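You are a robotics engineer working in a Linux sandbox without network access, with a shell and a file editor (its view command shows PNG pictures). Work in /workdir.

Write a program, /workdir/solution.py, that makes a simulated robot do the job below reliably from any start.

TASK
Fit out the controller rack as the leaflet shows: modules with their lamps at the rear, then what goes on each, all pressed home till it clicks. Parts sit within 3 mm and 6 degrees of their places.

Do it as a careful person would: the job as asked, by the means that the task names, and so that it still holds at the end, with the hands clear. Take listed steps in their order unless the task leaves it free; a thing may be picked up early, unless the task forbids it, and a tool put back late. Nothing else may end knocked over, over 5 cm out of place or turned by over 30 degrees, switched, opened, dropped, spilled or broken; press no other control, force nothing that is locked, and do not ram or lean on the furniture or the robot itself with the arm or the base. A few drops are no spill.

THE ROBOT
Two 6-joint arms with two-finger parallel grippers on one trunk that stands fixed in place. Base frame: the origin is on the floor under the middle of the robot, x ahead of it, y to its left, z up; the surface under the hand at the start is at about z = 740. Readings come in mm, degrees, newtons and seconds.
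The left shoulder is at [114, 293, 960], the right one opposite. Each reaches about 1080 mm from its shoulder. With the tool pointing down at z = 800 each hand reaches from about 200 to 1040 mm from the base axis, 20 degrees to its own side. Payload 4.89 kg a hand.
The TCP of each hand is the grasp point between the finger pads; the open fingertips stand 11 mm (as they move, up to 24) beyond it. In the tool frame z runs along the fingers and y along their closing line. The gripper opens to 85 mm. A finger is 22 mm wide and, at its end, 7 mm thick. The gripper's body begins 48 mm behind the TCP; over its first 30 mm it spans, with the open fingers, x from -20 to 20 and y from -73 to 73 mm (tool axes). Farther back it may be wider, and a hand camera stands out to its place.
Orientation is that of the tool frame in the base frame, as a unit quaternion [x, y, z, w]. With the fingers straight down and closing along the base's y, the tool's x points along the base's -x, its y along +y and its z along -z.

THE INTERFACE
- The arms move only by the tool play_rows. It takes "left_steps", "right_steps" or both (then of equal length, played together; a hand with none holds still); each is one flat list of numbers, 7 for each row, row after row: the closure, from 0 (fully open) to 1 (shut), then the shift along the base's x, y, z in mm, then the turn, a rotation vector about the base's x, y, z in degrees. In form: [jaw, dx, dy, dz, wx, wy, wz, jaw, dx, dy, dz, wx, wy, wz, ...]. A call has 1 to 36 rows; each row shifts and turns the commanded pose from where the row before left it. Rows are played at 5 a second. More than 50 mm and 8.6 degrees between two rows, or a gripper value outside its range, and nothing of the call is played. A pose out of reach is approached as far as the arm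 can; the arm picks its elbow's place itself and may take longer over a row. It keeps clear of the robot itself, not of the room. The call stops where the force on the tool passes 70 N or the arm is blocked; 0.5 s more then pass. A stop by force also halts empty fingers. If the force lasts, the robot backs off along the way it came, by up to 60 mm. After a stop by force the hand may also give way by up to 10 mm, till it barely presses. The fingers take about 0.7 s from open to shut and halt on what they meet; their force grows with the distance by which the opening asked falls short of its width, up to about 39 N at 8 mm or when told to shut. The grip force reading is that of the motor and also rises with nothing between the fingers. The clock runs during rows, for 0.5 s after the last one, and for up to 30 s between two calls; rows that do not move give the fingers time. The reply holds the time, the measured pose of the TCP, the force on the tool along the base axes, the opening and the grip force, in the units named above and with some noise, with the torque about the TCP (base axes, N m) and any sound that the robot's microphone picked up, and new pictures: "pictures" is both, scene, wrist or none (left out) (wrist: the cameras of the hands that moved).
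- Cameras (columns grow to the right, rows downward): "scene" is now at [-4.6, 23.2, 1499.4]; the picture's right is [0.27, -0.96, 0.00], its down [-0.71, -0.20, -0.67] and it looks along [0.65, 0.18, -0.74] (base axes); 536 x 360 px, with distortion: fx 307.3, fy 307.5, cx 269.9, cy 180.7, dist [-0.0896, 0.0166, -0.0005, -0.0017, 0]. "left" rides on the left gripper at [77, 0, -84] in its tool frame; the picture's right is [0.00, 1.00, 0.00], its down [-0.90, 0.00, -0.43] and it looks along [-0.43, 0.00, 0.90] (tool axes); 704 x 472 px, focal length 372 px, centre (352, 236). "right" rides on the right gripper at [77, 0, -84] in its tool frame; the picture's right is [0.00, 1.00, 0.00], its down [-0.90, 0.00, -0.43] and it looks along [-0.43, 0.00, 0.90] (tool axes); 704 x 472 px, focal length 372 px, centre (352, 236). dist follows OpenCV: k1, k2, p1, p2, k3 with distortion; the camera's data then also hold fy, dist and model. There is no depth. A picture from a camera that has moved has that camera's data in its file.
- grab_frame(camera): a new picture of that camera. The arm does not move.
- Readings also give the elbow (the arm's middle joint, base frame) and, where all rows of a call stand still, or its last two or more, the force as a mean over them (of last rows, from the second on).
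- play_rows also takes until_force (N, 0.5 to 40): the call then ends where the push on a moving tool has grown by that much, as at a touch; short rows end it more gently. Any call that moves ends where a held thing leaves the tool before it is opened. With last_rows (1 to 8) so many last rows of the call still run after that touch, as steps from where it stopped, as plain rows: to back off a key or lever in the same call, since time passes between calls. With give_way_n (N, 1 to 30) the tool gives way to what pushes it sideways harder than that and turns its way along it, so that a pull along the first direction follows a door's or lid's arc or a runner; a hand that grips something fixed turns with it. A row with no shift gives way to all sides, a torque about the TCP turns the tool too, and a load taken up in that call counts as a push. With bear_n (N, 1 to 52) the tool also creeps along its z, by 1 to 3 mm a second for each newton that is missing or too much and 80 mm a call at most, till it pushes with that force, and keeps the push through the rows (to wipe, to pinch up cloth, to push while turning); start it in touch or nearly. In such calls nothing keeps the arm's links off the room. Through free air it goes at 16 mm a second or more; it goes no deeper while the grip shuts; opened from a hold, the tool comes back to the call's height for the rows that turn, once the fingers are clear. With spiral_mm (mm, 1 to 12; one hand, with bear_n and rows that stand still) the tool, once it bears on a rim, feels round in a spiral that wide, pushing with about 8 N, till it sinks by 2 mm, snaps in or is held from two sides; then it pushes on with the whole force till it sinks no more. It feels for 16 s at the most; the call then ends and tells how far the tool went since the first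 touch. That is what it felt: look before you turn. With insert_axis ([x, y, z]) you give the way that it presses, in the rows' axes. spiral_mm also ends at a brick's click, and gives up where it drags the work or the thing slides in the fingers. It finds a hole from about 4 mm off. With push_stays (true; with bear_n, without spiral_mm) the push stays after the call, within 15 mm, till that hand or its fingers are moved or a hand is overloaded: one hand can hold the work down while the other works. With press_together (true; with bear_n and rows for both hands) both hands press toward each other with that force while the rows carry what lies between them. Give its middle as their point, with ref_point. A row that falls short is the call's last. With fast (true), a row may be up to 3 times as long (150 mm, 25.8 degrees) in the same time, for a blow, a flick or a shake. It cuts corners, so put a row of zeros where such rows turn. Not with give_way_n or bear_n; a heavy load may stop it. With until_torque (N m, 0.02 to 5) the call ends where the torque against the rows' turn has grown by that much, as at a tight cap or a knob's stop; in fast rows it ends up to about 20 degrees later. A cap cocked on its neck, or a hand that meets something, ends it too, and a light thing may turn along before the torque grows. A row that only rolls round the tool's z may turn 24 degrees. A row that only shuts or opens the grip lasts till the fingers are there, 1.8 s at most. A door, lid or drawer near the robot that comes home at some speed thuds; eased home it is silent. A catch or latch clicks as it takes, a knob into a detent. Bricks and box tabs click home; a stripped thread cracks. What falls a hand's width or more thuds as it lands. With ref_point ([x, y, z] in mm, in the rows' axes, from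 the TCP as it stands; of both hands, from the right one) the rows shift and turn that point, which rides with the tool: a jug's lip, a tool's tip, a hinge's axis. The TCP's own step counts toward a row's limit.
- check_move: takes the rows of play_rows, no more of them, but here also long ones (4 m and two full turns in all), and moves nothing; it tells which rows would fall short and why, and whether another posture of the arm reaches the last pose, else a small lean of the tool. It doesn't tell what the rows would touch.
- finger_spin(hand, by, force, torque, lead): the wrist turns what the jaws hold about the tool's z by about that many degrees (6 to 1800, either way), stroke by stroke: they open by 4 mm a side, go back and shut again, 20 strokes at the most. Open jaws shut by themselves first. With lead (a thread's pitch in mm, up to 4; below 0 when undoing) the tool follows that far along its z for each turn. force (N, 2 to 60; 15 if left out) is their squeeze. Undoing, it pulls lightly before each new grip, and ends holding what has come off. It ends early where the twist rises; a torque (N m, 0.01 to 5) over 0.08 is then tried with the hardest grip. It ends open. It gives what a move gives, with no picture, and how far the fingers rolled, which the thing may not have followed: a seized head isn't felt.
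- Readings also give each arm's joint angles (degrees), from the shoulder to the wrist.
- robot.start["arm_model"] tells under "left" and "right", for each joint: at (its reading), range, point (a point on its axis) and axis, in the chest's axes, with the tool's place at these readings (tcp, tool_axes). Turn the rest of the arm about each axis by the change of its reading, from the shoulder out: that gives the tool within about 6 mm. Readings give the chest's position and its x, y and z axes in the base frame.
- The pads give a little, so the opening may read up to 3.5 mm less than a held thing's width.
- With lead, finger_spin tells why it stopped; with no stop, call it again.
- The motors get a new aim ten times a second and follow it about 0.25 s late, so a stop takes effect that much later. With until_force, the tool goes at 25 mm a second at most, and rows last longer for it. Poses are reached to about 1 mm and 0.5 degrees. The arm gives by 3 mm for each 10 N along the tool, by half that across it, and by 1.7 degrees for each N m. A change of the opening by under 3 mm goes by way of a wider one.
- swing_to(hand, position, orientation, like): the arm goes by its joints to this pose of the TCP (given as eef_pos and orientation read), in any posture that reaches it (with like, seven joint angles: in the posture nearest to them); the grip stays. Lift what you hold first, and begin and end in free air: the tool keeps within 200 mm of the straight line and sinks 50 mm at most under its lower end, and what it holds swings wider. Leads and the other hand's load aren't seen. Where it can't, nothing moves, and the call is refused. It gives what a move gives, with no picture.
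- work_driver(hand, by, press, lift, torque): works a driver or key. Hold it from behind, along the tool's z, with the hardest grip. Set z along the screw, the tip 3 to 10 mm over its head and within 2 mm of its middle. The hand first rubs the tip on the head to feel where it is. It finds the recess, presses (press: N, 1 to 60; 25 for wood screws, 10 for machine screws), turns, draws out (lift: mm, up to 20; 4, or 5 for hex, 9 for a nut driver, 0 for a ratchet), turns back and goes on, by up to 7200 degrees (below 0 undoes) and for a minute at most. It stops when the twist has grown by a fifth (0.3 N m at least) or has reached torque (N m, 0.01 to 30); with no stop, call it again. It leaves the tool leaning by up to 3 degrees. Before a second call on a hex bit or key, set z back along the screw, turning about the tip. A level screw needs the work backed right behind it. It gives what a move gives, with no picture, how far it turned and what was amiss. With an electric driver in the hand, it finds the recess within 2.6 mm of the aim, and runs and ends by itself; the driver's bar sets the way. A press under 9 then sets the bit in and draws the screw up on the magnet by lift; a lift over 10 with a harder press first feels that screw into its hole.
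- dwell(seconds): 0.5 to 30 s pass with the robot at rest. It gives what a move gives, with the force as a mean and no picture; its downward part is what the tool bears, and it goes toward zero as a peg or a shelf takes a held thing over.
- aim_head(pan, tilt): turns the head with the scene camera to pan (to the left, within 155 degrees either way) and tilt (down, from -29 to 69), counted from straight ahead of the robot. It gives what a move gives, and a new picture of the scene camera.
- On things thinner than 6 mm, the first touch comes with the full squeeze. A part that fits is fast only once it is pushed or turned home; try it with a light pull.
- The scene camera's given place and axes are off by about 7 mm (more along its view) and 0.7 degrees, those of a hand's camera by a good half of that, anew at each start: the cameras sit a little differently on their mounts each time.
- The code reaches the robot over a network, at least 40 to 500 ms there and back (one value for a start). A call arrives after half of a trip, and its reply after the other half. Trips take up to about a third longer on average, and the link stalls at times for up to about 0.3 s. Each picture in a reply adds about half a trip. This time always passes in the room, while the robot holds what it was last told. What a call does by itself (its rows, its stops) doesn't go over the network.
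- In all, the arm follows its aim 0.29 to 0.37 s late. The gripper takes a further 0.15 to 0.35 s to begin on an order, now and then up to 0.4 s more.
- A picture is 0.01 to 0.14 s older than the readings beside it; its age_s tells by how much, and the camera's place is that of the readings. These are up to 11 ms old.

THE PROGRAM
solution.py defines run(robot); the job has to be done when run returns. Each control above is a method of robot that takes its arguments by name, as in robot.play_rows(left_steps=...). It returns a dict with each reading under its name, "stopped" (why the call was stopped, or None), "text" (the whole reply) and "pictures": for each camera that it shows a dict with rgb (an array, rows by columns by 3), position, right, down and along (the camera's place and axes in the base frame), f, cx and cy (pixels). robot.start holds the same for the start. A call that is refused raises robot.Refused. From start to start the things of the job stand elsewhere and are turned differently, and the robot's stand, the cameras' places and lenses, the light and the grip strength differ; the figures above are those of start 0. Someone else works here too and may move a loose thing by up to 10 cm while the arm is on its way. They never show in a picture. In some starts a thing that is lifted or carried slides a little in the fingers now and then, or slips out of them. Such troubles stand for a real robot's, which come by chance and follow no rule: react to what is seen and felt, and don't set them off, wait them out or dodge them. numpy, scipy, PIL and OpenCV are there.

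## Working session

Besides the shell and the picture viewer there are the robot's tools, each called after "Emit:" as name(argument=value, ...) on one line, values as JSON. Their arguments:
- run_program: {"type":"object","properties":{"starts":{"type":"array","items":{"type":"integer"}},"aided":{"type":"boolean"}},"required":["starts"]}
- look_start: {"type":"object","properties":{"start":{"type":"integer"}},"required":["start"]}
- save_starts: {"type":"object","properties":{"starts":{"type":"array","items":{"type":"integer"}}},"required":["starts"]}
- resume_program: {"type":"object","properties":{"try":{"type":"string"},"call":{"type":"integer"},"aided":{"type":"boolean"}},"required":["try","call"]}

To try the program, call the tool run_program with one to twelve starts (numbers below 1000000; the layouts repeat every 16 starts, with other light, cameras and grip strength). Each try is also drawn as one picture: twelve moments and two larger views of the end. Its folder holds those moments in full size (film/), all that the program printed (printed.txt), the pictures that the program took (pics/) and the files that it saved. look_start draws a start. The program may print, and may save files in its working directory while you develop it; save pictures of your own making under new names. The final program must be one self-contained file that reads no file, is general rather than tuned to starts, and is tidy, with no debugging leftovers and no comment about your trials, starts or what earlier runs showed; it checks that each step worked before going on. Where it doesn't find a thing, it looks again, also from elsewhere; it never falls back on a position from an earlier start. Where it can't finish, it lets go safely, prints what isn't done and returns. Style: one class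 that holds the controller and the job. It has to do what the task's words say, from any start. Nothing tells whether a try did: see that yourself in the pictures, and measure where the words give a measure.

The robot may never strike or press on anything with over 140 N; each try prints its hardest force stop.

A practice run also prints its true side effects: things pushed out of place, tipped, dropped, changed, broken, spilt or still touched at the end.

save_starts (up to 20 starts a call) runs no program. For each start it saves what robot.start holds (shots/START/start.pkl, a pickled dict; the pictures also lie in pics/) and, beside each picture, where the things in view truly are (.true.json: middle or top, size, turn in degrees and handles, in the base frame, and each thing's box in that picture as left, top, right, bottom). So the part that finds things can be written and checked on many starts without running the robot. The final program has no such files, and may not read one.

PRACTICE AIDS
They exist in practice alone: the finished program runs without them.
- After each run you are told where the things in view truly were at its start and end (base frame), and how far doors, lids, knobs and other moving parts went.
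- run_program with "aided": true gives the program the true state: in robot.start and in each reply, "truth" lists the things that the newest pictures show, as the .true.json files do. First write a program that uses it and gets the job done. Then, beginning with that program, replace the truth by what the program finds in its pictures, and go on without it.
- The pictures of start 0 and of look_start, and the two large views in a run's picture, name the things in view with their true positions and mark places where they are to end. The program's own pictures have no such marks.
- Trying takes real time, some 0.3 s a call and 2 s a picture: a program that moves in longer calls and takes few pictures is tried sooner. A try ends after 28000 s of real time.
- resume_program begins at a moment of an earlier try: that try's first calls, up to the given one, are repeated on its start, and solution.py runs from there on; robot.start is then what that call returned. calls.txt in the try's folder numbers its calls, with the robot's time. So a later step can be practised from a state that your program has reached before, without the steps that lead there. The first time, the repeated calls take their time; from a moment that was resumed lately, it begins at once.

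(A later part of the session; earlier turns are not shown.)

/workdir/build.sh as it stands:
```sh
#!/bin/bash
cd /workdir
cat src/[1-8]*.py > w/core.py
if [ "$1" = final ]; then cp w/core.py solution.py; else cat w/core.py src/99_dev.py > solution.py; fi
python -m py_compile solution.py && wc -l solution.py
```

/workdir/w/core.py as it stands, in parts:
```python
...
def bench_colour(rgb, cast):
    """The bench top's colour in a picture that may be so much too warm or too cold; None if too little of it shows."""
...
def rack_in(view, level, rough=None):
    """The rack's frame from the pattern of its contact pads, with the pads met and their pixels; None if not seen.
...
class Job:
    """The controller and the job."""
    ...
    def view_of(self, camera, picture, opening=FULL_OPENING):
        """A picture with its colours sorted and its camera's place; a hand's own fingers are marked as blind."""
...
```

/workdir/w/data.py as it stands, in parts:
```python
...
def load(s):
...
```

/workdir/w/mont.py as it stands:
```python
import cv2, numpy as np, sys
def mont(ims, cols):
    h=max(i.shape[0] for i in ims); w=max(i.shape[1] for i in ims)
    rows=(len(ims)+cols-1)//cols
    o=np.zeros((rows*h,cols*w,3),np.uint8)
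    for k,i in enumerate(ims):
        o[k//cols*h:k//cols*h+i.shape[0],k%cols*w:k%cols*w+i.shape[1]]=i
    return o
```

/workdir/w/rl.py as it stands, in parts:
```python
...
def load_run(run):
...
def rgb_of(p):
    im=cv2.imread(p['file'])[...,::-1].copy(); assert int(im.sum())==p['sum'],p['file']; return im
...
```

```bash
cd /workdir && cat src/70_plan.py src/80_act.py
```

```text
    # ------------------------------------------------------------------ planning

    def seats(self, part, rack):
        """The part's seat, with the rack as one hand has measured it; the small parts fit either way round."""
        if part.is_module:
            return rack @ part.seat[None]
        return rack @ pose(part.module.offset * (0.8, 0.5, 0)) @ part.seat @ pose(axes=turn(Z, [0, 180]))

    def surroundings(self, hand, part, place):
        """The obstacles to working on a part at a place, with the clutter near it."""
        away = length((self.clutter - place)[:, :2])
        cells = self.clutter[(away < 80) & (point_gaps(self.clutter, [(part.frame, part.half)])[:, 0] > 6)]
        clutter = [(pose(cell + 5 * Z), np.array([3.5, 3.5, 6])) for cell in cells]
        return self.obstacles(part) + clutter + self.parked_arm(hand)

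    def access(self, hand, part, frames, chosen, boxes, plays=(8, 4.5, 2.5), rise=45):
        """The cost of reaching in with each chosen grasp to the part at each frame, and the best opening for it.

        The arm must also reach the grasp when it is higher by rise.
        """
        tools = (frames[:, None] @ part.grasps.tools[chosen]).reshape(-1, 4, 4)
        widths = np.tile(part.grasps.widths[chosen], len(frames))
        tilts, good = angle_to(tools[:, :3, 2], -Z), workable(tools, widths, self.level + 0.8)
        costs, openings = np.full(len(tools), np.inf), np.zeros(len(tools))
        for width in np.unique(widths):
            which = np.nonzero(good & (widths == width))[0]
            for up, back in [(0, 0), (0, APPROACH), (rise, 0)]:
                which = which[self.arm_gaps(hand, pose(up * Z) @ tools[which] @ pose(-back * Z), boxes) > 0]
            shut = box_gaps(tools[which], gripper_boxes(width), boxes, 6.0, 0.8)
            which, shut = which[shut > 0.8], shut[shut > 0.8]
            for play in plays:
                opening = min(width + 2 * play, FULL_OPENING)
                room = np.minimum(shut, box_gaps(tools[which], swept_boxes(opening), boxes, 6.0, 0.8))
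                cost = 2 / np.maximum(room, 0.01) + 4 / play + (tilts[which] / 35) ** 2
                cost += (tools[which, :3, :3] * part.bias).sum((1, 2))
                better = (room > 0.8) & (cost < costs[which])
                costs[which[better]], openings[which[better]] = cost[better], opening
        return costs.reshape(len(frames), -1), openings.reshape(len(frames), -1)

    def best_move(self, hand, part, chosen, picks, targets, home=False):
        """The cheapest grasp and target among those given, as a plan; its cost is infinite if none will do."""
        usable = np.isfinite(picks[0][0])
        chosen, costs, openings = chosen[usable], picks[0][0][usable], picks[1][0][usable]
        if not len(chosen):
            return Record(cost=np.inf)
        boxes = self.surroundings(hand, part, targets[0, :3, 3])
        drops, releases = self.access(hand, part, targets, chosen, boxes, (5, 2.5), hover_height(part, home) + 22)
        totals = drops + costs + part.grasps.costs[chosen] + 0.7 * (hand != self.hand)
        target, grasp = np.unravel_index(totals.argmin(), totals.shape)
        return Record(cost=totals.min(), hand=hand, part=part, target=targets[target], home=home,
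                      grasp=part.grasps.tools[chosen[grasp]], width=part.grasps.widths[chosen[grasp]],
                      opening=openings[grasp], release=releases[target, grasp])

    def plan_fitting(self, part, frame):
        """How to take the part from this frame straight to its seat, or None."""
        askew = angle_to(part.grasps.tools[:, :3, 2], -Z)
        chosen, plans = np.nonzero((askew < 31) & (part.grasps.costs < 4.5))[0], []
        for hand, rack in self.racks.items():
            picks = self.access(hand, part, frame[None], chosen, self.surroundings(hand, part, frame[:3, 3]))
            plans.append(self.best_move(hand, part, chosen, picks, self.seats(part, rack), home=True))
        plan = min(plans, key=lambda plan: plan.cost, default=Record(cost=np.inf))
        return plan if np.isfinite(plan.cost) else None

    def free_spots(self, part, count=5):
        """Bare places on the bench with room all round, the roomiest and nearest to the rack's front first."""
        boxes = self.part_boxes(part) + placed(RACK, self.rack) + placed(LEAFLET_STAND, self.leaflet)
        spots = self.bare[self.on_bench(self.bare, 85)]
        room = point_gaps(spots, boxes + placed([BOARD], self.board)).min(1)
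        ring = cKDTree(self.bare).query_ball_point(spots, 45, return_length=True)
        costs = length(spots - self.on_rack(-130, 100) - 150 * part.bias[0]) - 5 * np.minimum(room, 95)
        costs[(room < 45) | (ring < 0.9 * ring.max())] = np.inf
        for _ in range(count):
            if np.isfinite(costs.min()):
                yield spots[costs.argmin()]
                costs[length(spots - spots[costs.argmin()]) < 70] = np.inf

    def plan_setting_down(self, part, frame, stances, leads_on=None, spots=4):
        """How to take the part from this frame to the open bench, to rest in one of the stances; None if no way does.

        leads_on tells whether there is a plan for going on from a frame.
        """
        grasps, choices = part.grasps, []
        for hand, stance in product(self.racks, stances):
            height = np.abs(stance[2]) @ part.half + SOCKET_DEPTH * (part.is_module and stance[2, 2] < -0.5)
            resting = pose(height * Z, stance)
            chosen = np.nonzero(workable(resting @ grasps.tools, grasps.widths, 1.2))[0]
            costs, openings = self.access(hand, part, frame[None], chosen, self.surroundings(hand, part, frame[:3, 3]))
            order = np.argsort(costs[0] + grasps.costs[chosen])
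            few = order[pick_first(np.round(grasps.tools[chosen[order], :3, :3].reshape(-1, 9), 2) + 0.0, 8)]
            choices.append((hand, resting, chosen[few], (costs[:, few], openings[:, few])))
        for spot in self.free_spots(part, spots):
            plans = [self.best_move(hand, part, chosen, picks, pose(spot, turn(Z, yaws)) @ resting)
                     for hand, resting, chosen, picks in choices for yaws in np.arange(0, 360, 30).reshape(6, 2)]
            for plan in sorted(plans, key=lambda plan: plan.cost)[:8]:
                if np.isfinite(plan.cost) and (leads_on is None or leads_on(plan.target)):
                    return plan
        return None

    def plan_for(self, part):
        """The first of up to three moves that end in the part's seat; failing that, a move into the open."""
        def fitting(frame):
            return self.plan_fitting(part, frame)

        def standing_up(frame, spots=2):
            return self.plan_setting_down(part, frame, STANCES[:1], fitting, spots)

        as_it_is = STANCES[[np.argmax(STANCES[:, 2] @ part.frame[2, :3])]]
        if not part.oriented and (part.is_module or part.tries < 3):
            return self.plan_setting_down(part, part.frame, as_it_is)
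        plan = fitting(part.frame)
        if plan is None or plan.cost > 8:
            plan = standing_up(part.frame, 4) or plan
        if plan is None and part.frame[2, 2] < 0.8:
            plan = self.plan_setting_down(part, part.frame, STANCES[1:5], standing_up, 2)
        return plan

    def plan(self, part):
        """The next move toward seating a part: its own, or that of a neighbour which is in the way; None if stuck."""
        def gap(other, places):
            return box_gaps(places, part.boxes, placed(other.boxes, other.frame), 70.0).min()

        chute = self.rack @ part.seat @ pose(np.outer([0, 30, 60], Z))
        others = [other for other in self.loose() if other is not part]
        in_the_way = [other for other in others if gap(other, chute) < 3]
        if not in_the_way:
            plan = self.plan_for(part)
            if plan is not None:
                return plan
            places = np.array([part.frame, chute[0]])
            in_the_way = sorted([other for other in others if gap(other, places) < 70], key=lambda at: gap(at, places))
            in_the_way.append(part)
        for other, stances in product(in_the_way, (STANCES[:1], STANCES[1:5], STANCES[5:])):
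            plan = self.plan_setting_down(other, other.frame, stances)
            if plan is not None:
                return plan
        return None

    # ------------------------------------------------------------------ handling

    def holds(self, plan):
        return -4.5 < self.width(plan.hand) - plan.width < 2.5

    def shift(self, *changes):
        """Plays plain shifts with the hand in use."""
        return self.play(self.hand, [[*change, 0, 0, 0] for change in changes])

    def lift(self, height):
        return self.move(self.hand, [pose(height * Z) @ self.tool(self.hand)])

    def touch_down(self, distance, step):
        """Sinks till the tool meets something."""
        self.play(self.hand, [[0, 0, -step, 0, 0, 0]] * int(distance / step + 1), until_force=3)

    def ease(self):
        """Takes the push off the tool."""
        self.shift(max(self.force()[2] - 2, 0) * GIVE_PER_NEWTON * Z)

    def yielding(self):
        """A level step that gives way to what pushes the tool sideways."""
        force = self.force() * (1, 1, 0)
        return np.clip(force / 6, -0.8, 0.8) * (np.abs(force) > 2)

    def settle(self, goal, within):
        """Makes up for the arm's slack till the tool is within so many mm of the goal; False if it was stopped."""
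        for _ in range(3):
            miss = difference(self.tool(self.hand), goal)
            if length(miss * (1, 1, 0.4, 0.8, 0.8, 1)) > within and not self.play(self.hand, [miss], until_force=6):
                return False
        return True

    def line_up(self, goal):
        """Comes down on the goal from straight above; False if it was stopped."""
        over = pose(max(self.tool(self.hand)[2, 3] - goal[2, 3], 0) * Z) @ goal
        return self.move(self.hand, [over]) and self.move(self.hand, [goal], until_force=6) and self.settle(goal, 0.55)

    def withdraw(self, opening):
        """Opens the fingers, backs off along them and rises."""
        self.set_fingers(self.hand, opening)
        self.move(self.hand, [self.tool(self.hand) @ pose(-APPROACH * Z)])
        self.rise()

    def confirm(self, part, view):
        """Checks in a close view that the part is still where it was measured, and refines that."""
        if not self.review([view]):
            return False
        fit = snapped(part.boxes, part.frame, [view], self.screens(part), (0.3,) * 6)
        frame, support = self.rested(part, *fit, [view], 1.0)
        moved = difference(part.frame, frame)
        part.frame = nudged(part.frame, moved * (0.6, 0.6, 1, 1, 1, 0.6))
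        return support > 0.45 and length(moved[:2]) < 3

    def pick(self, plan):
        """Takes hold of the part; False, with the hand empty and clear, if that fails."""
        hand, part = plan.hand, plan.part
        self.use(hand)
        self.set_fingers(hand, plan.opening)
        if not self.travel(hand, part.frame @ plan.grasp @ pose(-APPROACH * Z)):
            return False
        view = self.picture()
        if not self.confirm(part, view):
            return False
        tool = self.tool(hand) @ inverse(view.tool) @ part.frame @ plan.grasp
        if self.move(hand, [tool @ pose(-APPROACH * Z), tool], until_force=7):
            self.settle(tool, 1.2)
        if length(difference(self.tool(hand), tool)[:3]) < 3:
            self.set_fingers(hand, 0)
            if self.holds(plan):
                plan.origin, plan.view, aimed = part.frame, self.picture(), inverse(plan.grasp)
                miss = difference(aimed, inverse(plan.view.tool) @ part.frame)
                plan.grip = plan.seen = plan.first_grip = nudged(aimed, miss * (1, 0, 1, 0, 1, 0))
                part.frame, part.held, self.carrying = None, True, plan
                return True
        self.withdraw(plan.opening)
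        self.lose(part)
        return False

    def check_grip(self, plan):
        """Measures how the part sits in the fingers now; False if that can't be made out."""
        view = self.picture()
        grip, match = slid(plan.part, plan.first_grip, plan.view, view)
        if match > 0.4:
            plan.grip = grip
        plan.seen = inverse(self.tool(plan.hand)) @ view.tool @ plan.grip
        return match > 0.4 and self.holds(plan)

    def bring(self, plan, height):
        """Carries the part, with room for it to slide, till it hangs this high over its target."""
        load = placed(plan.part.boxes, plan.grip) + placed(plan.part.boxes, pose(8 * Z) @ plan.grip)
        return self.travel(plan.hand, pose(height * Z) @ plan.target @ inverse(plan.grip), load) and self.holds(plan)

    def above_target(self, plan):
        return (self.tool(plan.hand) @ plan.seen)[2, 3] - plan.target[2, 3]

    def insert(self, plan):
        """Lines the held part up with its seat and presses it home, aiming to each side if it doesn't go in."""
        for aim in 1.5 * np.array([0 * X, 0 * X, X, -X, Y, -Y]):
            if not self.check_grip(plan):
                return False
            over_rim = plan.target @ pose(aim + (plan.part.depth + 2) * Z)
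            if self.line_up(over_rim @ inverse(plan.seen)) and self.press(plan):
                return self.holds(plan)
            self.ease()
            if not self.holds(plan):
                return False
            self.lift(5)
        return False

    def press(self, plan):
        """Presses the held part till it clicks or the fingers slip on it; False if it stays on the rim of its seat."""
        part, clicks, feeling = plan.part, self.clicks, list(np.diff(FEELING, axis=0))
        self.shift(*[(part.depth / 2 - 2 - self.above_target(plan)) / 4 * Z] * 4)
        for _ in range(24):
            push, above = self.force()[2], self.above_target(plan)
            if self.clicks > clicks or push > 28 or above < -1.5 or not self.holds(plan):
                break
            if above < part.depth - 2.4 or push < (12 if part.is_module else 3.5):
                self.shift(self.yielding() - 2.2 * Z)
            elif feeling:
                x, y, yaw = feeling.pop(0) / 2
                self.play(self.hand, [[x, y, 0, 0, 0, yaw]] * 2)
            else:
                return False
        part.clicked, part.pressed = self.clicks > clicks, False
        return True

    def set_down(self, plan):
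        """Stands the held part on the bench."""
        if self.check_grip(plan) and self.line_up(pose(2 * Z) @ plan.target @ inverse(plan.seen)):
            self.touch_down(6, 1)
        return self.holds(plan) and self.above_target(plan) < 2.5

    def put_away(self, plan):
        """Stands a part that couldn't be delivered on a free spot or where it came from, and lets go."""
        part, frame = plan.part, self.tool(plan.hand) @ plan.grip
        height = np.abs(frame[2, :3]) @ part.half
        for plan.target in [pose(spot + height * Z, frame[:3, :3]) for spot in self.free_spots(part)] + [plan.origin]:
            if not self.holds(plan) or self.bring(plan, 20):
                break
        if self.holds(plan):
            self.touch_down(120, 2.5)
            self.withdraw(min(plan.width + 12, FULL_OPENING))
        self.carrying = None
        self.lose(part, self.tool(plan.hand)[:3, 3])
        self.rise()

    def transfer(self, plan):
        """Takes a part to the plan's target; False if it didn't get there."""
        part = plan.part
        if not self.pick(plan):
            return False
        deliver = self.insert if plan.home else self.set_down
        if not (self.lift(22) and self.bring(plan, hover_height(part, plan.home)) and deliver(plan)):
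            self.put_away(plan)
            return False
        self.ease()
        part.frame, part.seated, part.held, self.carrying = plan.target, plan.home, False, None
        self.withdraw(plan.release)
        return True

    def press_on(self, part):
        """Presses on a seated part with the shut fingertips, drawing it upright; False if it isn't then home."""
        crown = part.seat[:3, 3] + ((0, SOCKET_Y, SOCKET_DEPTH) if part.is_module else 0) + part.half[2] * Z
        lengthwise = part.boxes[-1][1][0] > part.boxes[-1][1][1]
        yaws = np.array([0, 180, 90, 270]) + 90 * (lengthwise == part.is_module)
        for hand, yaw in product(sorted(self.racks, key=lambda hand: hand != self.hand), yaws):
            goal = self.racks[hand] @ pose(crown + (tip_reach(0) + 3) * Z, turn(Z, yaw) @ DOWN)
            start = pose(self.rack[:3, :3] @ part.offset) @ goal
            tools = pose(np.outer((0, 25), Z)) @ start
            if self.gaps(hand, tools, gripper_boxes(0), self.obstacles() + self.parked_arm(hand)).min() > 1:
                break
        else:
            return False
        self.use(hand)
        self.set_fingers(hand, 0)
        if not (self.travel(hand, tools[1]) and self.line_up(start)):
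            self.lift(25)
            return False
        upright = False
        for _ in range(26):
            push, miss = self.force()[2], difference(self.tool(hand), goal)
            if push > 23 or miss[2] > 7:
                break
            upright = upright or push > 4 and length(miss[:2]) < 1.2
            self.shift([*np.clip(miss[:2], -1.5, 1.5), -0.6] if push > 4 and not upright else self.yielding() - 2.5 * Z)
        self.ease()
        self.lift(30)
        return push > 23 and miss[2] > 0.5

    # ------------------------------------------------------------------ the job

    def sits_well(self, part):
        """Whether a part is home. What goes on a module is held to closer limits till it has had a second press."""
        proud, aside = (3, 2) if part.is_module else (2.2, 2.2) if part.pressed else (1, 1.5)
        return part.clicked and part.offset[2] < proud and length(part.offset[:2]) < aside

    def secure(self):
        """Checks all that is in the rack, and presses again on whatever hasn't clicked, stands proud or leans.

        A part that stays loose in spite of that is to be fitted anew.
        """
        for presses_left in (3, 2, 1, 0):
            self.inspect()
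            stacks = [[part for part in self.parts if part.seated and (part is module or part.module is module)]
                      for module in self.parts if module.is_module and module.seated]
            amiss = [stack for stack in stacks if not all(map(self.sits_well, stack))]
            if not amiss or any(not part.given_up for part in self.missing()):
                return
            for stack in amiss:
                stack[-1].pressed = True
                if not presses_left:
                    stack[-1].seated = stack[-1].clicked
                elif self.press_on(stack[-1]):
                    for part in stack:
                        part.clicked = True

    def lies_in_seat(self, part):
        misses = difference(part.frame, self.seats(part, self.rack))
        return part.oriented and any(length(miss[:2]) < 4 and -miss[2] < part.depth - 1.5 and length(miss[3:]) < 10
                                     for miss in misses)

    def advance(self, part):
        """Makes one move toward seating a part; False if it came to nothing."""
        part.given_up = False
        if any(not other.given_up for other in self.missing()):
            self.survey(twist=35 * (part.tries - 1))
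        if part.frame is None:
            part.tries += 3
            return False
        if not self.examine(part):
            return False
        if self.lies_in_seat(part):
            part.seated = True
        else:
            plan = self.plan(part)
            if plan is not None and plan.part is not part:
                plan = self.plan(part) if self.examine(plan.part) else None
            if plan is None or not self.transfer(plan):
                return False
        if part.seated:
            self.secure()
        return True

    def next_part(self):
        due = [part for part in self.parts if not part.seated and (part.is_module or part.module.seated)]
        return next((part for part in due if part.tries < MOST_TRIES), None)

    def work(self):
        if not self.find_rack() or not any([self.calibrate_hand("right"), self.calibrate_hand("left")]):
            return
        self.survey()
        while (part := self.next_part()) is not None:
            part.tries += 1
            if not self.advance(part) and part.tries > 1:
                part.bias = self.random.normal(0, 0.4, (3, 3))

    def finish(self):
        """Lets go of whatever is still held, takes the hands clear and tells what isn't done."""
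        if self.carrying is not None:
            self.put_away(self.carrying)
        if self.bench is not None:
            self.rise()
            self.travel(self.hand, self.parking(self.hand))
        for part in self.parts:
            if not (part.seated and self.sits_well(part)):
                seat = "its slot" if part.is_module else f"the {part.module.name}"
                print(f"Not done: the {part.name} is not home in {seat}.")


def run(robot):
    job = Job(robot)
    try:
        job.work()
    except Exception as error:
        print(f"Stopped early: {error!r}")
    job.finish()
```

```bash
cd /workdir && python -c "
from PIL import Image
ims=[Image.open(f'shots/{s}/pics/000_{c}.png').convert('RGB').resize((528,354)) for s in (241,260) for c in ('scene','left','right')]
W=Image.new('RGB',(528*3,354*2))
for i,m in enumerate(ims): W.paste(m,(528*(i%3),354*(i//3)))
W.save('w/ext.png')
"; cat src/99_dev.py
```

```text
# ---------------- development only
import pickle, time, traceback
RACK0 = [0, 0, 0]
class Proxy:
    def __init__(self, robot):
        self._r, self.start, self.Refused = robot, robot.start, robot.Refused
        self.log, self.truth, self.clock = [], robot.start.get('truth', []), 0.0
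        self.pics = 0
        RACK0[:] = ([t['centre'] for t in self.truth if t['name'] == 'controller rack'] + [[0, 0, 0]])[0]
    def __getattr__(self, name):
        def call(**kw):
            r = getattr(self._r, name)(**kw)
            keep = {k: v for k, v in r.items() if k != 'pictures'}
            keep['pictures'] = {c: dict({k: v for k, v in p.items() if k != 'rgb'}, sum=int(p['rgb'].sum())) for c, p in r.get('pictures', {}).items()}
            self.log.append((name, kw, keep)); self.pics += len(keep['pictures'])
            if r.get('pictures'):
                self.truth = r.get('truth', [])
                RACK0[:] = ([t['centre'] for t in self.truth if t['name'] == 'controller rack'] + [RACK0])[0]
            self.clock = r.get('clock', self.clock)
            heard = [l for l in r['text'].splitlines() if l.startswith('heard')]
            if r.get('stopped') or heard:
                h = 'left' if 'left_steps' in kw else 'right'
                say('   !', {k: v for k, v in kw.items() if 'steps' not in k}, (r.get('stopped') or '').split(': ')[-1][:40], heard, r.get(h + '_eef_pos'), r.get(h + '_force'), r.get(h + '_grip_width'))
            return r
        return call
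LINES = []
def say(*a):
    LINES.append('%6.1f c%d p%d ' % (PROXY.clock, len(PROXY.log), PROXY.pics) + ' '.join(map(str, a)))
    if LOUD: print(LINES[-1], flush=True)
LOUD = False
def rr(a, n=1): return np.round(a, n).tolist()
def yaw_of(F): return np.degrees(np.arctan2(F[1, 0], F[0, 0]))
def where(p, F):
    if F is None: return p.name + ' none'
    c = F[:3, 3] + (3 * F[:3, 2] if p.is_module else 0)
    out = '%s %s yaw %.0f tilt %.0f' % (p.name, rr(c, 0), yaw_of(F), angle_to(F[:3, 2], Z))
    T = [t for t in PROXY.truth if t['name'] == p.name]
    if T:
        t = min(T, key=lambda t: length(c - t['centre'])); dy = wrapped(yaw_of(F) - t['yaw'])
        out += ' | err %s dyaw %.1f true tilt %s' % (rr(c - t['centre']), dy if p.is_module else wrapped(2 * dy) / 2, t['tilt'])
    return out
def trace(name, after):
    inner = getattr(Job, name)
    def outer(self, *a, **k):
        t = time.process_time(); r = inner(self, *a, **k); after(self, r, time.process_time() - t, *a, **k); return r
    setattr(Job, name, outer)
def show_plan(p):
    if p is None: return 'NONE'
    return '%s %s %s cost %.1f w %.0f open %.0f rel %.0f askew %.0f tilt %.0f/%.0f at %s target %s' % (p.part.name, p.hand, 'HOME' if p.home else 'bench', p.cost, p.width, p.opening, p.release,
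        angle_to(p.grasp[:3, 2], -Z), angle_to((p.part.frame @ p.grasp)[:3, 2], -Z), angle_to((p.target @ p.grasp)[:3, 2], -Z), rr(p.grasp[:3, 3] + tip_reach(p.width) * p.grasp[:3, 2], 0), rr(p.target[:3, 3], 0))
trace('calibrate', lambda j, r, t, h, s: say('calib', h, r, len(s), rr(j.rack[:3, 3]), '%.2f' % yaw_of(j.rack), rr(j.mounts[h])))
trace('adopt', lambda j, r, t, p, f: say('  fit', where(p, f.frame), 'q %.2f ev %.2f' % (f.quality, f.evidence)))
trace('survey', lambda j, r, t, **k: say('surveyed t %.0f' % t, [p.name for p in j.missing()]))
trace('lose', lambda j, r, t, p, *a: say('LOST', p.name, rr(j.trouble, 0)))
trace('plan', lambda j, r, t, p: say('plan t %.1f' % t, show_plan(r)))
trace('confirm', lambda j, r, t, p, v: say('  confirm', r, where(p, p.frame), 'sup %.2f' % LAST['snapped'][1]))
trace('pick', lambda j, r, t, p: say('  pick', r, 'w %.1f' % j.width(p.hand), 'gf', j.reply[p.hand + '_grasp_force'], r and (rr(difference(inverse(p.grasp), p.grip)), where(p.part, p.view.tool @ p.grip))))
trace('check_grip', lambda j, r, t, p: say('  grip', r, 't %.1f match %.2f' % (t, LAST['slid'][1]), rr(difference(p.first_grip, p.grip)[[0, 2, 4]]), where(p.part, j.tool(p.hand) @ p.seen)))
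trace('line_up', lambda j, r, t, g: say('  line', r, rr(difference(g, j.tool(j.hand)), 1)))
trace('shift', lambda j, r, t, *c: say('    shift', rr(np.sum(c, 0)), 'F', rr(j.force()), 'at', rr((j.tool(j.hand) @ j.carrying.seen - j.carrying.target)[:3, 3] if j.carrying else j.tool(j.hand)[:3, 3])))
trace('play', lambda j, r, t, h, c, **k: len(c) == 2 and j.carrying and abs(c[0][5]) + abs(c[0][0]) + abs(c[0][1]) > 0 and list(c[0]) == list(c[1]) and say('    feel', rr(c[0]), 'F', rr(j.force()), 'at', rr((j.tool(h) @ j.carrying.seen - j.carrying.target)[:3, 3])))
trace('press', lambda j, r, t, p: say('  press', r and p.part.clicked, 'above %.1f' % j.above_target(p)))
trace('press_on', lambda j, r, t, p: say('PRESS_ON', p.name, r))
def show_rack(j):
    out = []
    for p in j.parts:
        if p.seated:
            T = [t for t in PROXY.truth if t['name'] == p.name]; c = (j.rack @ p.seat)[:3, 3] + 3 * Z * p.is_module
            t = min(T, key=lambda t: length(c - t['centre'])) if T else None
            out.append('%s%s%s' % (p.name[:3], rr(p.offset), '' if t is None else '/%.1f,%.1f,%d,%d' % (RACK0[1] - p.seat[0, 3] - t['centre'][1], t['centre'][0] - RACK0[0] - p.seat[1, 3], t['centre'][2] - (798 if p.is_module else 837), t['tilt'])))
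    return ' '.join(out).replace(', ', ',')
trace('inspect', lambda j, r, t: say('  rack t %.1f' % t, show_rack(j)))
trace('travel', lambda j, r, t, h, g, *a, **k: r or say('  TRAVEL FAILED', h, rr(g[:3, 3], 0), rr(difference(j.tool(h), g))))
trace('look_at', lambda j, r, t, *a, **k: r or say('  NO VIEW', rr(a[0], 0), rr(a[1:], 0)))
trace('transfer', lambda j, r, t, p: say('transfer', p.part.name, r, 'SEATED' if p.part.seated else ''))
LAST = {}
def keep(name):
    inner = globals()[name]
    def outer(*a, **k):
        LAST[name] = inner(*a, **k); return LAST[name]
    globals()[name] = outer
keep('slid'); keep('snapped')
def capped(j, inner=Job.next_part):
    return inner(j) if PROXY.clock < CAP else say('CAPPED')
Job.next_part = capped
CAP = 2400
def loud_work(j, inner=Job.work):
    try:
        inner(j)
    except Exception:
        say(traceback.format_exc()); raise
Job.work = loud_work
core_run = run
def run(robot):
    global PROXY
    PROXY = Proxy(robot)
    try:
        core_run(PROXY)
    except Exception:
        say(traceback.format_exc()); print(LINES[-1][-600:])
    finally:
        open('trace.txt', 'w').write('\n'.join(LINES) + '\n')
        start = {k: v for k, v in robot.start.items()}
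        pickle.dump(dict(start=start, log=PROXY.log), open('log.pkl', 'wb'))
    import resource; print('cpu %.0f pics %d rss %d' % (time.process_time(), PROXY.pics, resource.getrusage(resource.RUSAGE_SELF).ru_maxrss // 1024))


DROPS = 0
if DROPS:
    core_travel, DICE = Job.travel, np.random.default_rng(int(time.time() * 1000) % 2 ** 31)
    def dropping(j, hand, goal, load=(), boxes=None):
        if load and j.carrying.home and DICE.random() < DROPS and LAST.get('drops', 0) < 6 and j.carrying.part.tries < 2:
            corners = j.route(hand, j.tool(hand), goal, gripper_boxes(j.width(hand)) + list(load), j.obstacles())
            if corners:
                path = np.concatenate([j.glide(hand, a, b, 10.0) for a, b in zip([j.tool(hand)] + corners, corners)])
                away = length((path - goal)[:, :2, 3]); n = int(np.argmin(np.abs(away - DICE.uniform(0, 110))))
                done = [c for c in corners[:-1] if np.argmin(length((path - c)[:, :3, 3])) < n]
                j.move(hand, done + [path[n]]); LAST['drops'] = LAST.get('drops', 0) + 1
                say('DROPPING', j.carrying.part.name, rr((j.tool(hand) @ j.carrying.grip)[:3, 3], 0))
                j.set_fingers(hand, j.width(hand) + 8); j.set_fingers(hand, 0)
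                return False
        return core_travel(j, hand, goal, load, boxes)
    Job.travel = dropping
```

View /workdir/w/ext.png

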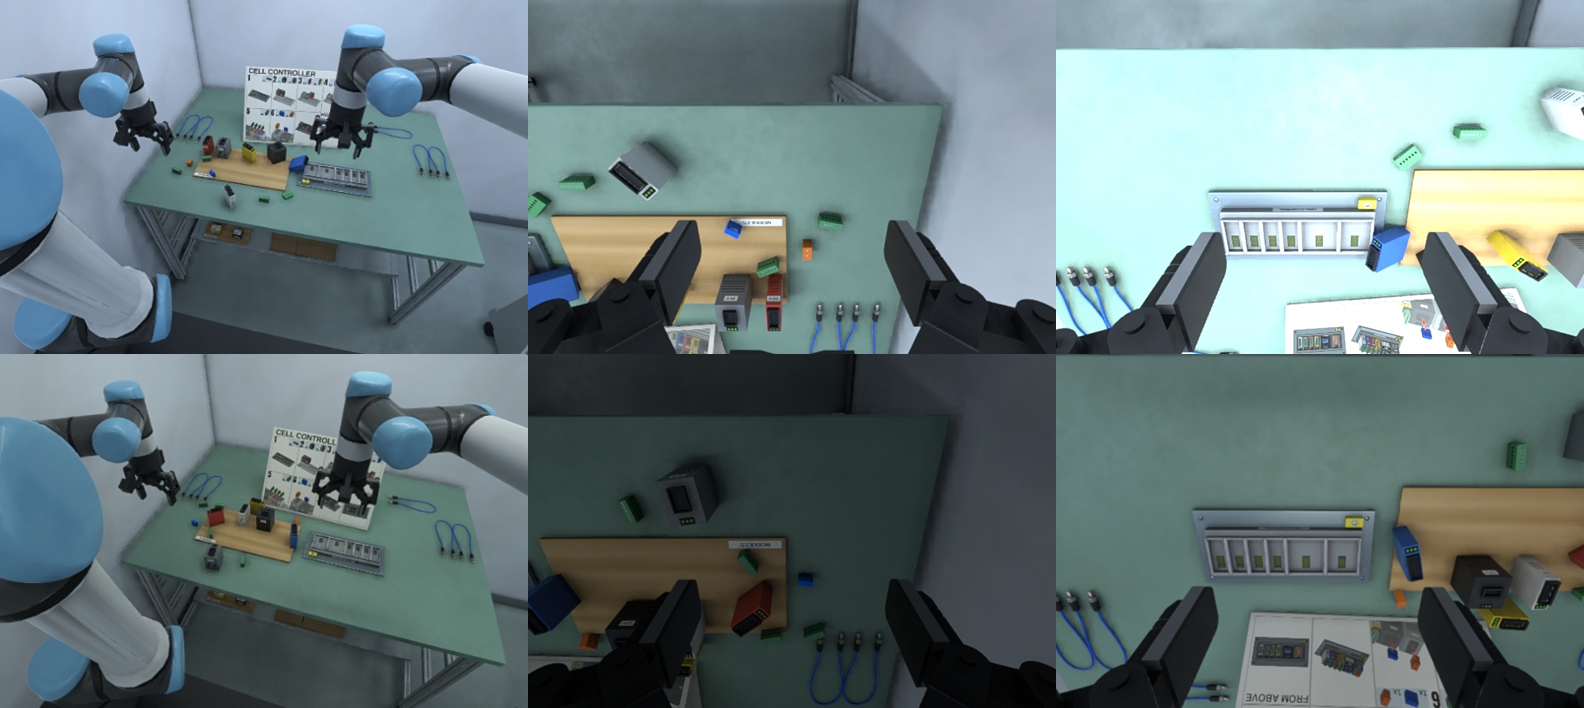

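```bash
cd /workdir && ls runs | tail -12; cat w/t30.py; cat w/rl.py | head -60; cat shots/241/pics/000_right.json
```

```text
017_start42
017_start43
017_start47
017_start51
018_start100
018_start101
018_start102
018_start103
018_start96
018_start97
018_start98
018_start99
from rl import *
rows=[]; seen=set()
for d in sorted(glob.glob('/workdir/runs/01[3-8]_start*'))+sorted(glob.glob('/workdir/shots/2??')):
    s=int(d.split('start')[-1].split('/')[-1])
    if s in seen: continue
    seen.add(s)
    for cam in ('scene','left','right'):
        f=f'{d}/pics/000_{cam}.png'
        if not os.path.exists(f): continue
        raw=cv2.imread(f)[...,::-1].astype(np.float32); soft=cv2.GaussianBlur(raw,(0,0),.7); b=bench_colour(soft,.3)
        if b is None: print('NONE',s,cam); continue
        t=tones(b)-tones(BENCH_RGB); m=cv2.erode((length(tones(soft)-tones(b))<.11).astype(np.uint8),None,iterations=4)>0
        g=raw.mean(2); noise=1.48*np.median(np.abs((g-cv2.GaussianBlur(g,(0,0),2))[m]))
        ch=tones(soft)[...,0]; chroma=1.48*np.median(np.abs((ch-cv2.GaussianBlur(ch,(0,0),4))[m]))
        def gr(sig):
            x=cv2.GaussianBlur(g,(0,0),sig); return np.hypot(*np.gradient(x))
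        g1,g2=gr(.5),gr(2.5); k=g2>np.percentile(g2,98.5); sharp=np.median(cv2.dilate(g1,None)[k]/g2[k])
        rows.append((s,cam,t@WARMER,t@[.6,.8],b[1],noise,chroma*100,sharp,(raw.max(2)>253).mean()*100))
names='warm tint bright noise chroma sharp clipped'.split()
for cam in ('left','right','scene'):
    R=[r for r in rows if r[1]==cam]; A=np.array([r[2:] for r in R]); S=np.array([r[0] for r in R])
    print(cam)
    for i,n in enumerate(names):
        o=np.argsort(A[:,i]); old=A[S<200,i]
        print('  %-7s run range %.2f..%.2f med %.2f | low'%(n,old.min(),old.max(),np.median(A[:,i])),*['%d:%.2f'%(S[k],A[k,i]) for k in o[:3]],'| high',*['%d:%.2f'%(S[k],A[k,i]) for k in o[-3:]])
import sys,time,pickle,glob,os; sys.path.insert(0,'/workdir/w')
exec(compile(open('/workdir/w/core.py').read(),'/workdir/w/core.py','exec'))
from mont import mont
def load_run(run):
    D=pickle.load(open(f'/workdir/runs/{run}/log.pkl','rb')); pics=[]
    for i,(n,k,r) in enumerate(D['log']):
        for c,p in r['pictures'].items():
            p['file']=f'/workdir/runs/{run}/pics/{i+1:03d}_{c}.png'; p['call']=i+1; p['cam']=c; p['truth']=r.get('truth'); pics.append(p)
    files=[f for f in sorted(glob.glob(f'/workdir/runs/{run}/pics/*.png'),key=lambda f:int(os.path.basename(f).split('_')[0])) if not os.path.basename(f).startswith('000')]
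    assert len(files)==len(pics),(len(files),len(pics))
    for p,f in zip(pics,files): p['file']=f
    D['pics']=pics
    return D
def rgb_of(p):
    im=cv2.imread(p['file'])[...,::-1].copy(); assert int(im.sum())==p['sum'],p['file']; return im
def draw(v,boxes,col=(255,255,255),im=None):
    im=np.clip(v.rgb,0,255).astype(np.uint8) if im is None else im
    for F,h in boxes:
        uv=np.clip(project(v,apply(F,CORNERS*h)),-3000,3000)
        for a,b in EDGES: cv2.line(im,tuple((uv[a]*16).astype(int)),tuple((uv[b]*16).astype(int)),col,1,cv2.LINE_AA,4)
    return im
def state(run,n):
    st,loc=pickle.load(open(f'/tmp/{run}_{n}.pkl','rb')); j=Job(Record(start=pickle.load(open(f'/workdir/runs/{run}/log.pkl','rb'))['start']))
    j.__dict__.update(st); j.hues=Job(j.robot).hues; return j,Record(**loc)
{"position": [481.0, -49.9, 1113.9], "right": [0.0003, 1.0, 0.0008], "down": [0.9028, -0.0006, 0.43], "along": [0.43, 0.0006, -0.9028], "f": 371.6, "cx": 352.0, "cy": 236.0, "age_s": 0.114}
```

```bash
cd /workdir && ./build.sh && cat > w/t31.py <<'E'
from rl import *
for run in sys.argv[1:]:
    D=load_run(run); out={}
    for c in ('left','right'):
        raw=cv2.imread(f'/workdir/runs/{run}/pics/000_{c}.png')[...,::-1].astype(np.float32)
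        b=bench_colour(cv2.GaussianBlur(raw,(0,0),.7),.3); out[c]=[int(b[1]) if b is not None else -1]
    for p in D['pics']:
        if p['cam']=='scene': continue
        raw=rgb_of(p).astype(np.float32); b=bench_colour(cv2.GaussianBlur(raw,(0,0),.7),.3)
        out[p['cam']].append(int(b[1]) if b is not None else -1)
    for c in out: print(run,c,out[c][:40])
E
OMP_NUM_THREADS=1 python w/t31.py 018_start96 018_start97 018_start98 018_start100; OMP_NUM_THREADS=1 python w/t30.py
```

```text
1778 solution.py
018_start96 left [113, 120, 119, 127, 119, 97, 124, 112, 125, 113, 97, 99, 108, 104, 108, 110, 115, 101, 93, 103, 93, 103, 113, 102, 104, 118, 88, 103, 108, 120, 110, 115, 103, 98, 109, 105, 111, 115, 112, 96]
018_start96 right [138, 154, 169, 143, 144, 140, 145, 146]
018_start97 left [126, 125, 137, 136, 141, 115, 132, 129, 129, 127, 112, 111, 100, 120, 117, 116, 109, 126, 138, 114, 130, 129, 113, 127, 125, 125, 124, 131, 139, 103, 131, 134, 128, 117, 140, 140, 116, 126, 122, 129]
018_start97 right [130, 134, 136, 127, 130, 131, 116, 129, 132, 110, 128, 128, 135, 114, 118, 131, 128, 119]
018_start98 left [114, 140, 127, 124, 134, 126, 127, 122, 117, 113, 109, 110, 113, 117, 116, 105, 99, 98, 94, 127, 138, 129, 120, 127, 112, 120, 115, 136, 123, 117, 114, 114, 119, 122, 131, 123, 104, 105, 110, 105]
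018_start98 right [142, 150, 146, 132, 129, 123, 137, 140, 125, 124, 131, 140, 124, 131, 131, 136, 129, 137]
018_start100 left [102, 123, 119, 116, 123, 112, 119, 113, 118, 97, 98, 95, 88, 105, 99, 115, 112, 100, 95, 97, 81, 91, 101, 122, 121, 118, 130, 124, 92, 98, 107, 112, 98, 109, 119, 119, 115, 121, 108, 100]
018_start100 right [136, 129, 144, 142, 126, 129, 136, 133]
left
  warm    run range -0.10..0.05 med -0.01 | low 263:-0.13 103:-0.10 210:-0.08 | high 228:0.06 280:0.07 298:0.09
  tint    run range -0.04..0.03 med -0.01 | low 38:-0.04 103:-0.03 200:-0.03 | high 18:0.03 226:0.05 210:0.09
  bright  run range 87.66..133.69 med 117.82 | low 260:55.36 19:87.66 4:93.09 | high 241:152.13 217:152.42 223:161.71
  noise   run range 0.69..0.88 med 0.78 | low 260:0.68 19:0.69 96:0.70 | high 239:0.99 217:1.00 223:1.08
  chroma  run range 0.44..0.58 med 0.49 | low 217:0.41 299:0.41 223:0.41 | high 19:0.58 261:0.60 260:0.83
  sharp   run range 2.44..4.44 med 3.37 | low 96:2.44 2:2.47 284:2.48 | high 287:4.51 262:4.52 272:4.53
  clipped run range 0.00..0.03 med 0.00 | low 14:0.00 11:0.00 4:0.00 | high 239:0.10 299:0.16 223:0.24
right
  warm    run range -0.09..0.16 med -0.01 | low 29:-0.09 288:-0.08 227:-0.08 | high 21:0.07 103:0.09 38:0.16
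  tint    run range -0.03..0.02 med -0.01 | low 280:-0.04 207:-0.04 244:-0.04 | high 8:0.01 19:0.02 241:0.04
  bright  run range 89.88..157.80 med 133.50 | low 37:89.88 261:106.76 284:108.18 | high 216:160.98 224:164.23 241:254.46
  noise   run range 0.70..0.87 med 0.76 | low 221:0.69 287:0.70 14:0.70 | high 259:0.95 288:1.03 241:1.04
  chroma  run range 0.37..0.59 med 0.43 | low 28:0.37 259:0.37 216:0.37 | high 284:0.50 261:0.51 37:0.59
  sharp   run range 2.58..4.45 med 3.49 | low 293:2.48 221:2.50 40:2.58 | high 234:4.70 212:4.71 230:4.77
  clipped run range 0.00..0.66 med 0.00 | low 10:0.00 14:0.00 2:0.00 | high 259:1.15 288:1.53 241:53.65
scene
  warm    run range -0.14..0.05 med -0.01 | low 101:-0.14 218:-0.12 246:-0.09 | high 97:0.05 222:0.08 280:0.11
  tint    run range -0.02..0.02 med -0.01 | low 248:-0.03 244:-0.03 270:-0.03 | high 275:0.01 266:0.02 2:0.02
  bright  run range 110.64..148.02 med 125.92 | low 260:104.34 294:104.91 248:106.89 | high 230:153.70 209:154.89 292:154.89
  noise   run range 0.82..1.04 med 0.90 | low 248:0.81 237:0.82 24:0.82 | high 242:1.05 230:1.09 209:1.10
  chroma  run range 0.46..0.58 med 0.52 | low 299:0.44 292:0.46 222:0.46 | high 268:0.59 260:0.60 294:0.60
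  sharp   run range 3.07..3.96 med 3.45 | low 279:2.97 262:3.00 264:3.00 | high 51:3.96 242:3.97 223:3.98
  clipped run range 0.00..2.78 med 0.01 | low 4:0.00 5:0.00 19:0.00 | high 230:2.68 25:2.78 242:6.00
```

```bash
cd /workdir && cat > w/t32.py <<'E'
from rl import *
for d in sorted(glob.glob('/workdir/runs/01[3-8]_start*')):
    out={'left':[],'right':[]}
    for f in sorted(glob.glob(d+'/pics/*.png'),key=lambda f:int(os.path.basename(f).split('_')[0])):
        c=f.split('_')[-1][:-4]
        if c not in out: continue
        raw=cv2.imread(f)[::4,::4,::-1].astype(np.float32)
        out[c].append((np.percentile(raw[...,1],75),os.path.basename(f)))
    s=os.path.basename(d)
    for c,L in out.items():
        v=np.array([x[0] for x in L]); m=np.median(v)
        odd=[(n,int(x)) for x,n in L if x>1.45*m or x<0.62*m]
        if odd: print(s,c,len(L),int(m),odd)
E
time OMP_NUM_THREADS=1 python w/t32.py
```

```text
016_start26 left 204 132 [('125_left.png', 72)]
numpy/_core/fromnumeric.py:3860: RuntimeWarning: Mean of empty slice.
  return _methods._mean(a, axis=axis, dtype=dtype,
numpy/_core/_methods.py:144: RuntimeWarning: invalid value encountered in scalar divide
  ret = ret.dtype.type(ret / rcount)

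real	3m15.519s
user	2m30.120s
sys	0m21.622s
```

```bash
cd /workdir && cat > w/t33.py <<'E'
from rl import *
pal=np.array([(90,130,120),(200,160,100),(128,128,128),(40,60,220),(240,230,30),(250,130,20),(220,30,30),(20,170,40),(150,255,60)],np.uint8)
ims=[]
for s,c in [(241,'right'),(260,'left'),(241,'left')]:
    st=pickle.load(open(f'/workdir/shots/{s}/start.pkl','rb')); j=Job(Record(start=st))
    v=j.view_of(c,st['pictures'][c]); r=rack_in(v,740)
    print(s,c,j.gains,None if r is None else (r.rack[:3,3],len(r.pads)))
    ims+= [np.clip(v.rgb,0,255).astype(np.uint8),pal[v.labels]]
W=np.concatenate([np.concatenate(ims[i:i+2],1) for i in (0,2,4)],0); cv2.imwrite('/workdir/w/ext2.png',W[...,::-1])
E
OMP_NUM_THREADS=1 python w/t33.py
```

```text
241 right {'right': array([0.44206166, 0.4715854 , 0.46391422], dtype=float32)} (array([745.5461247 , -82.92725509, 740.        ]), 6)
260 left {'left': array([2.2477217, 2.1675146, 2.2300258], dtype=float32)} None
241 left {'left': array([0.7858962 , 0.78881365, 0.79903907], dtype=float32)} None
```

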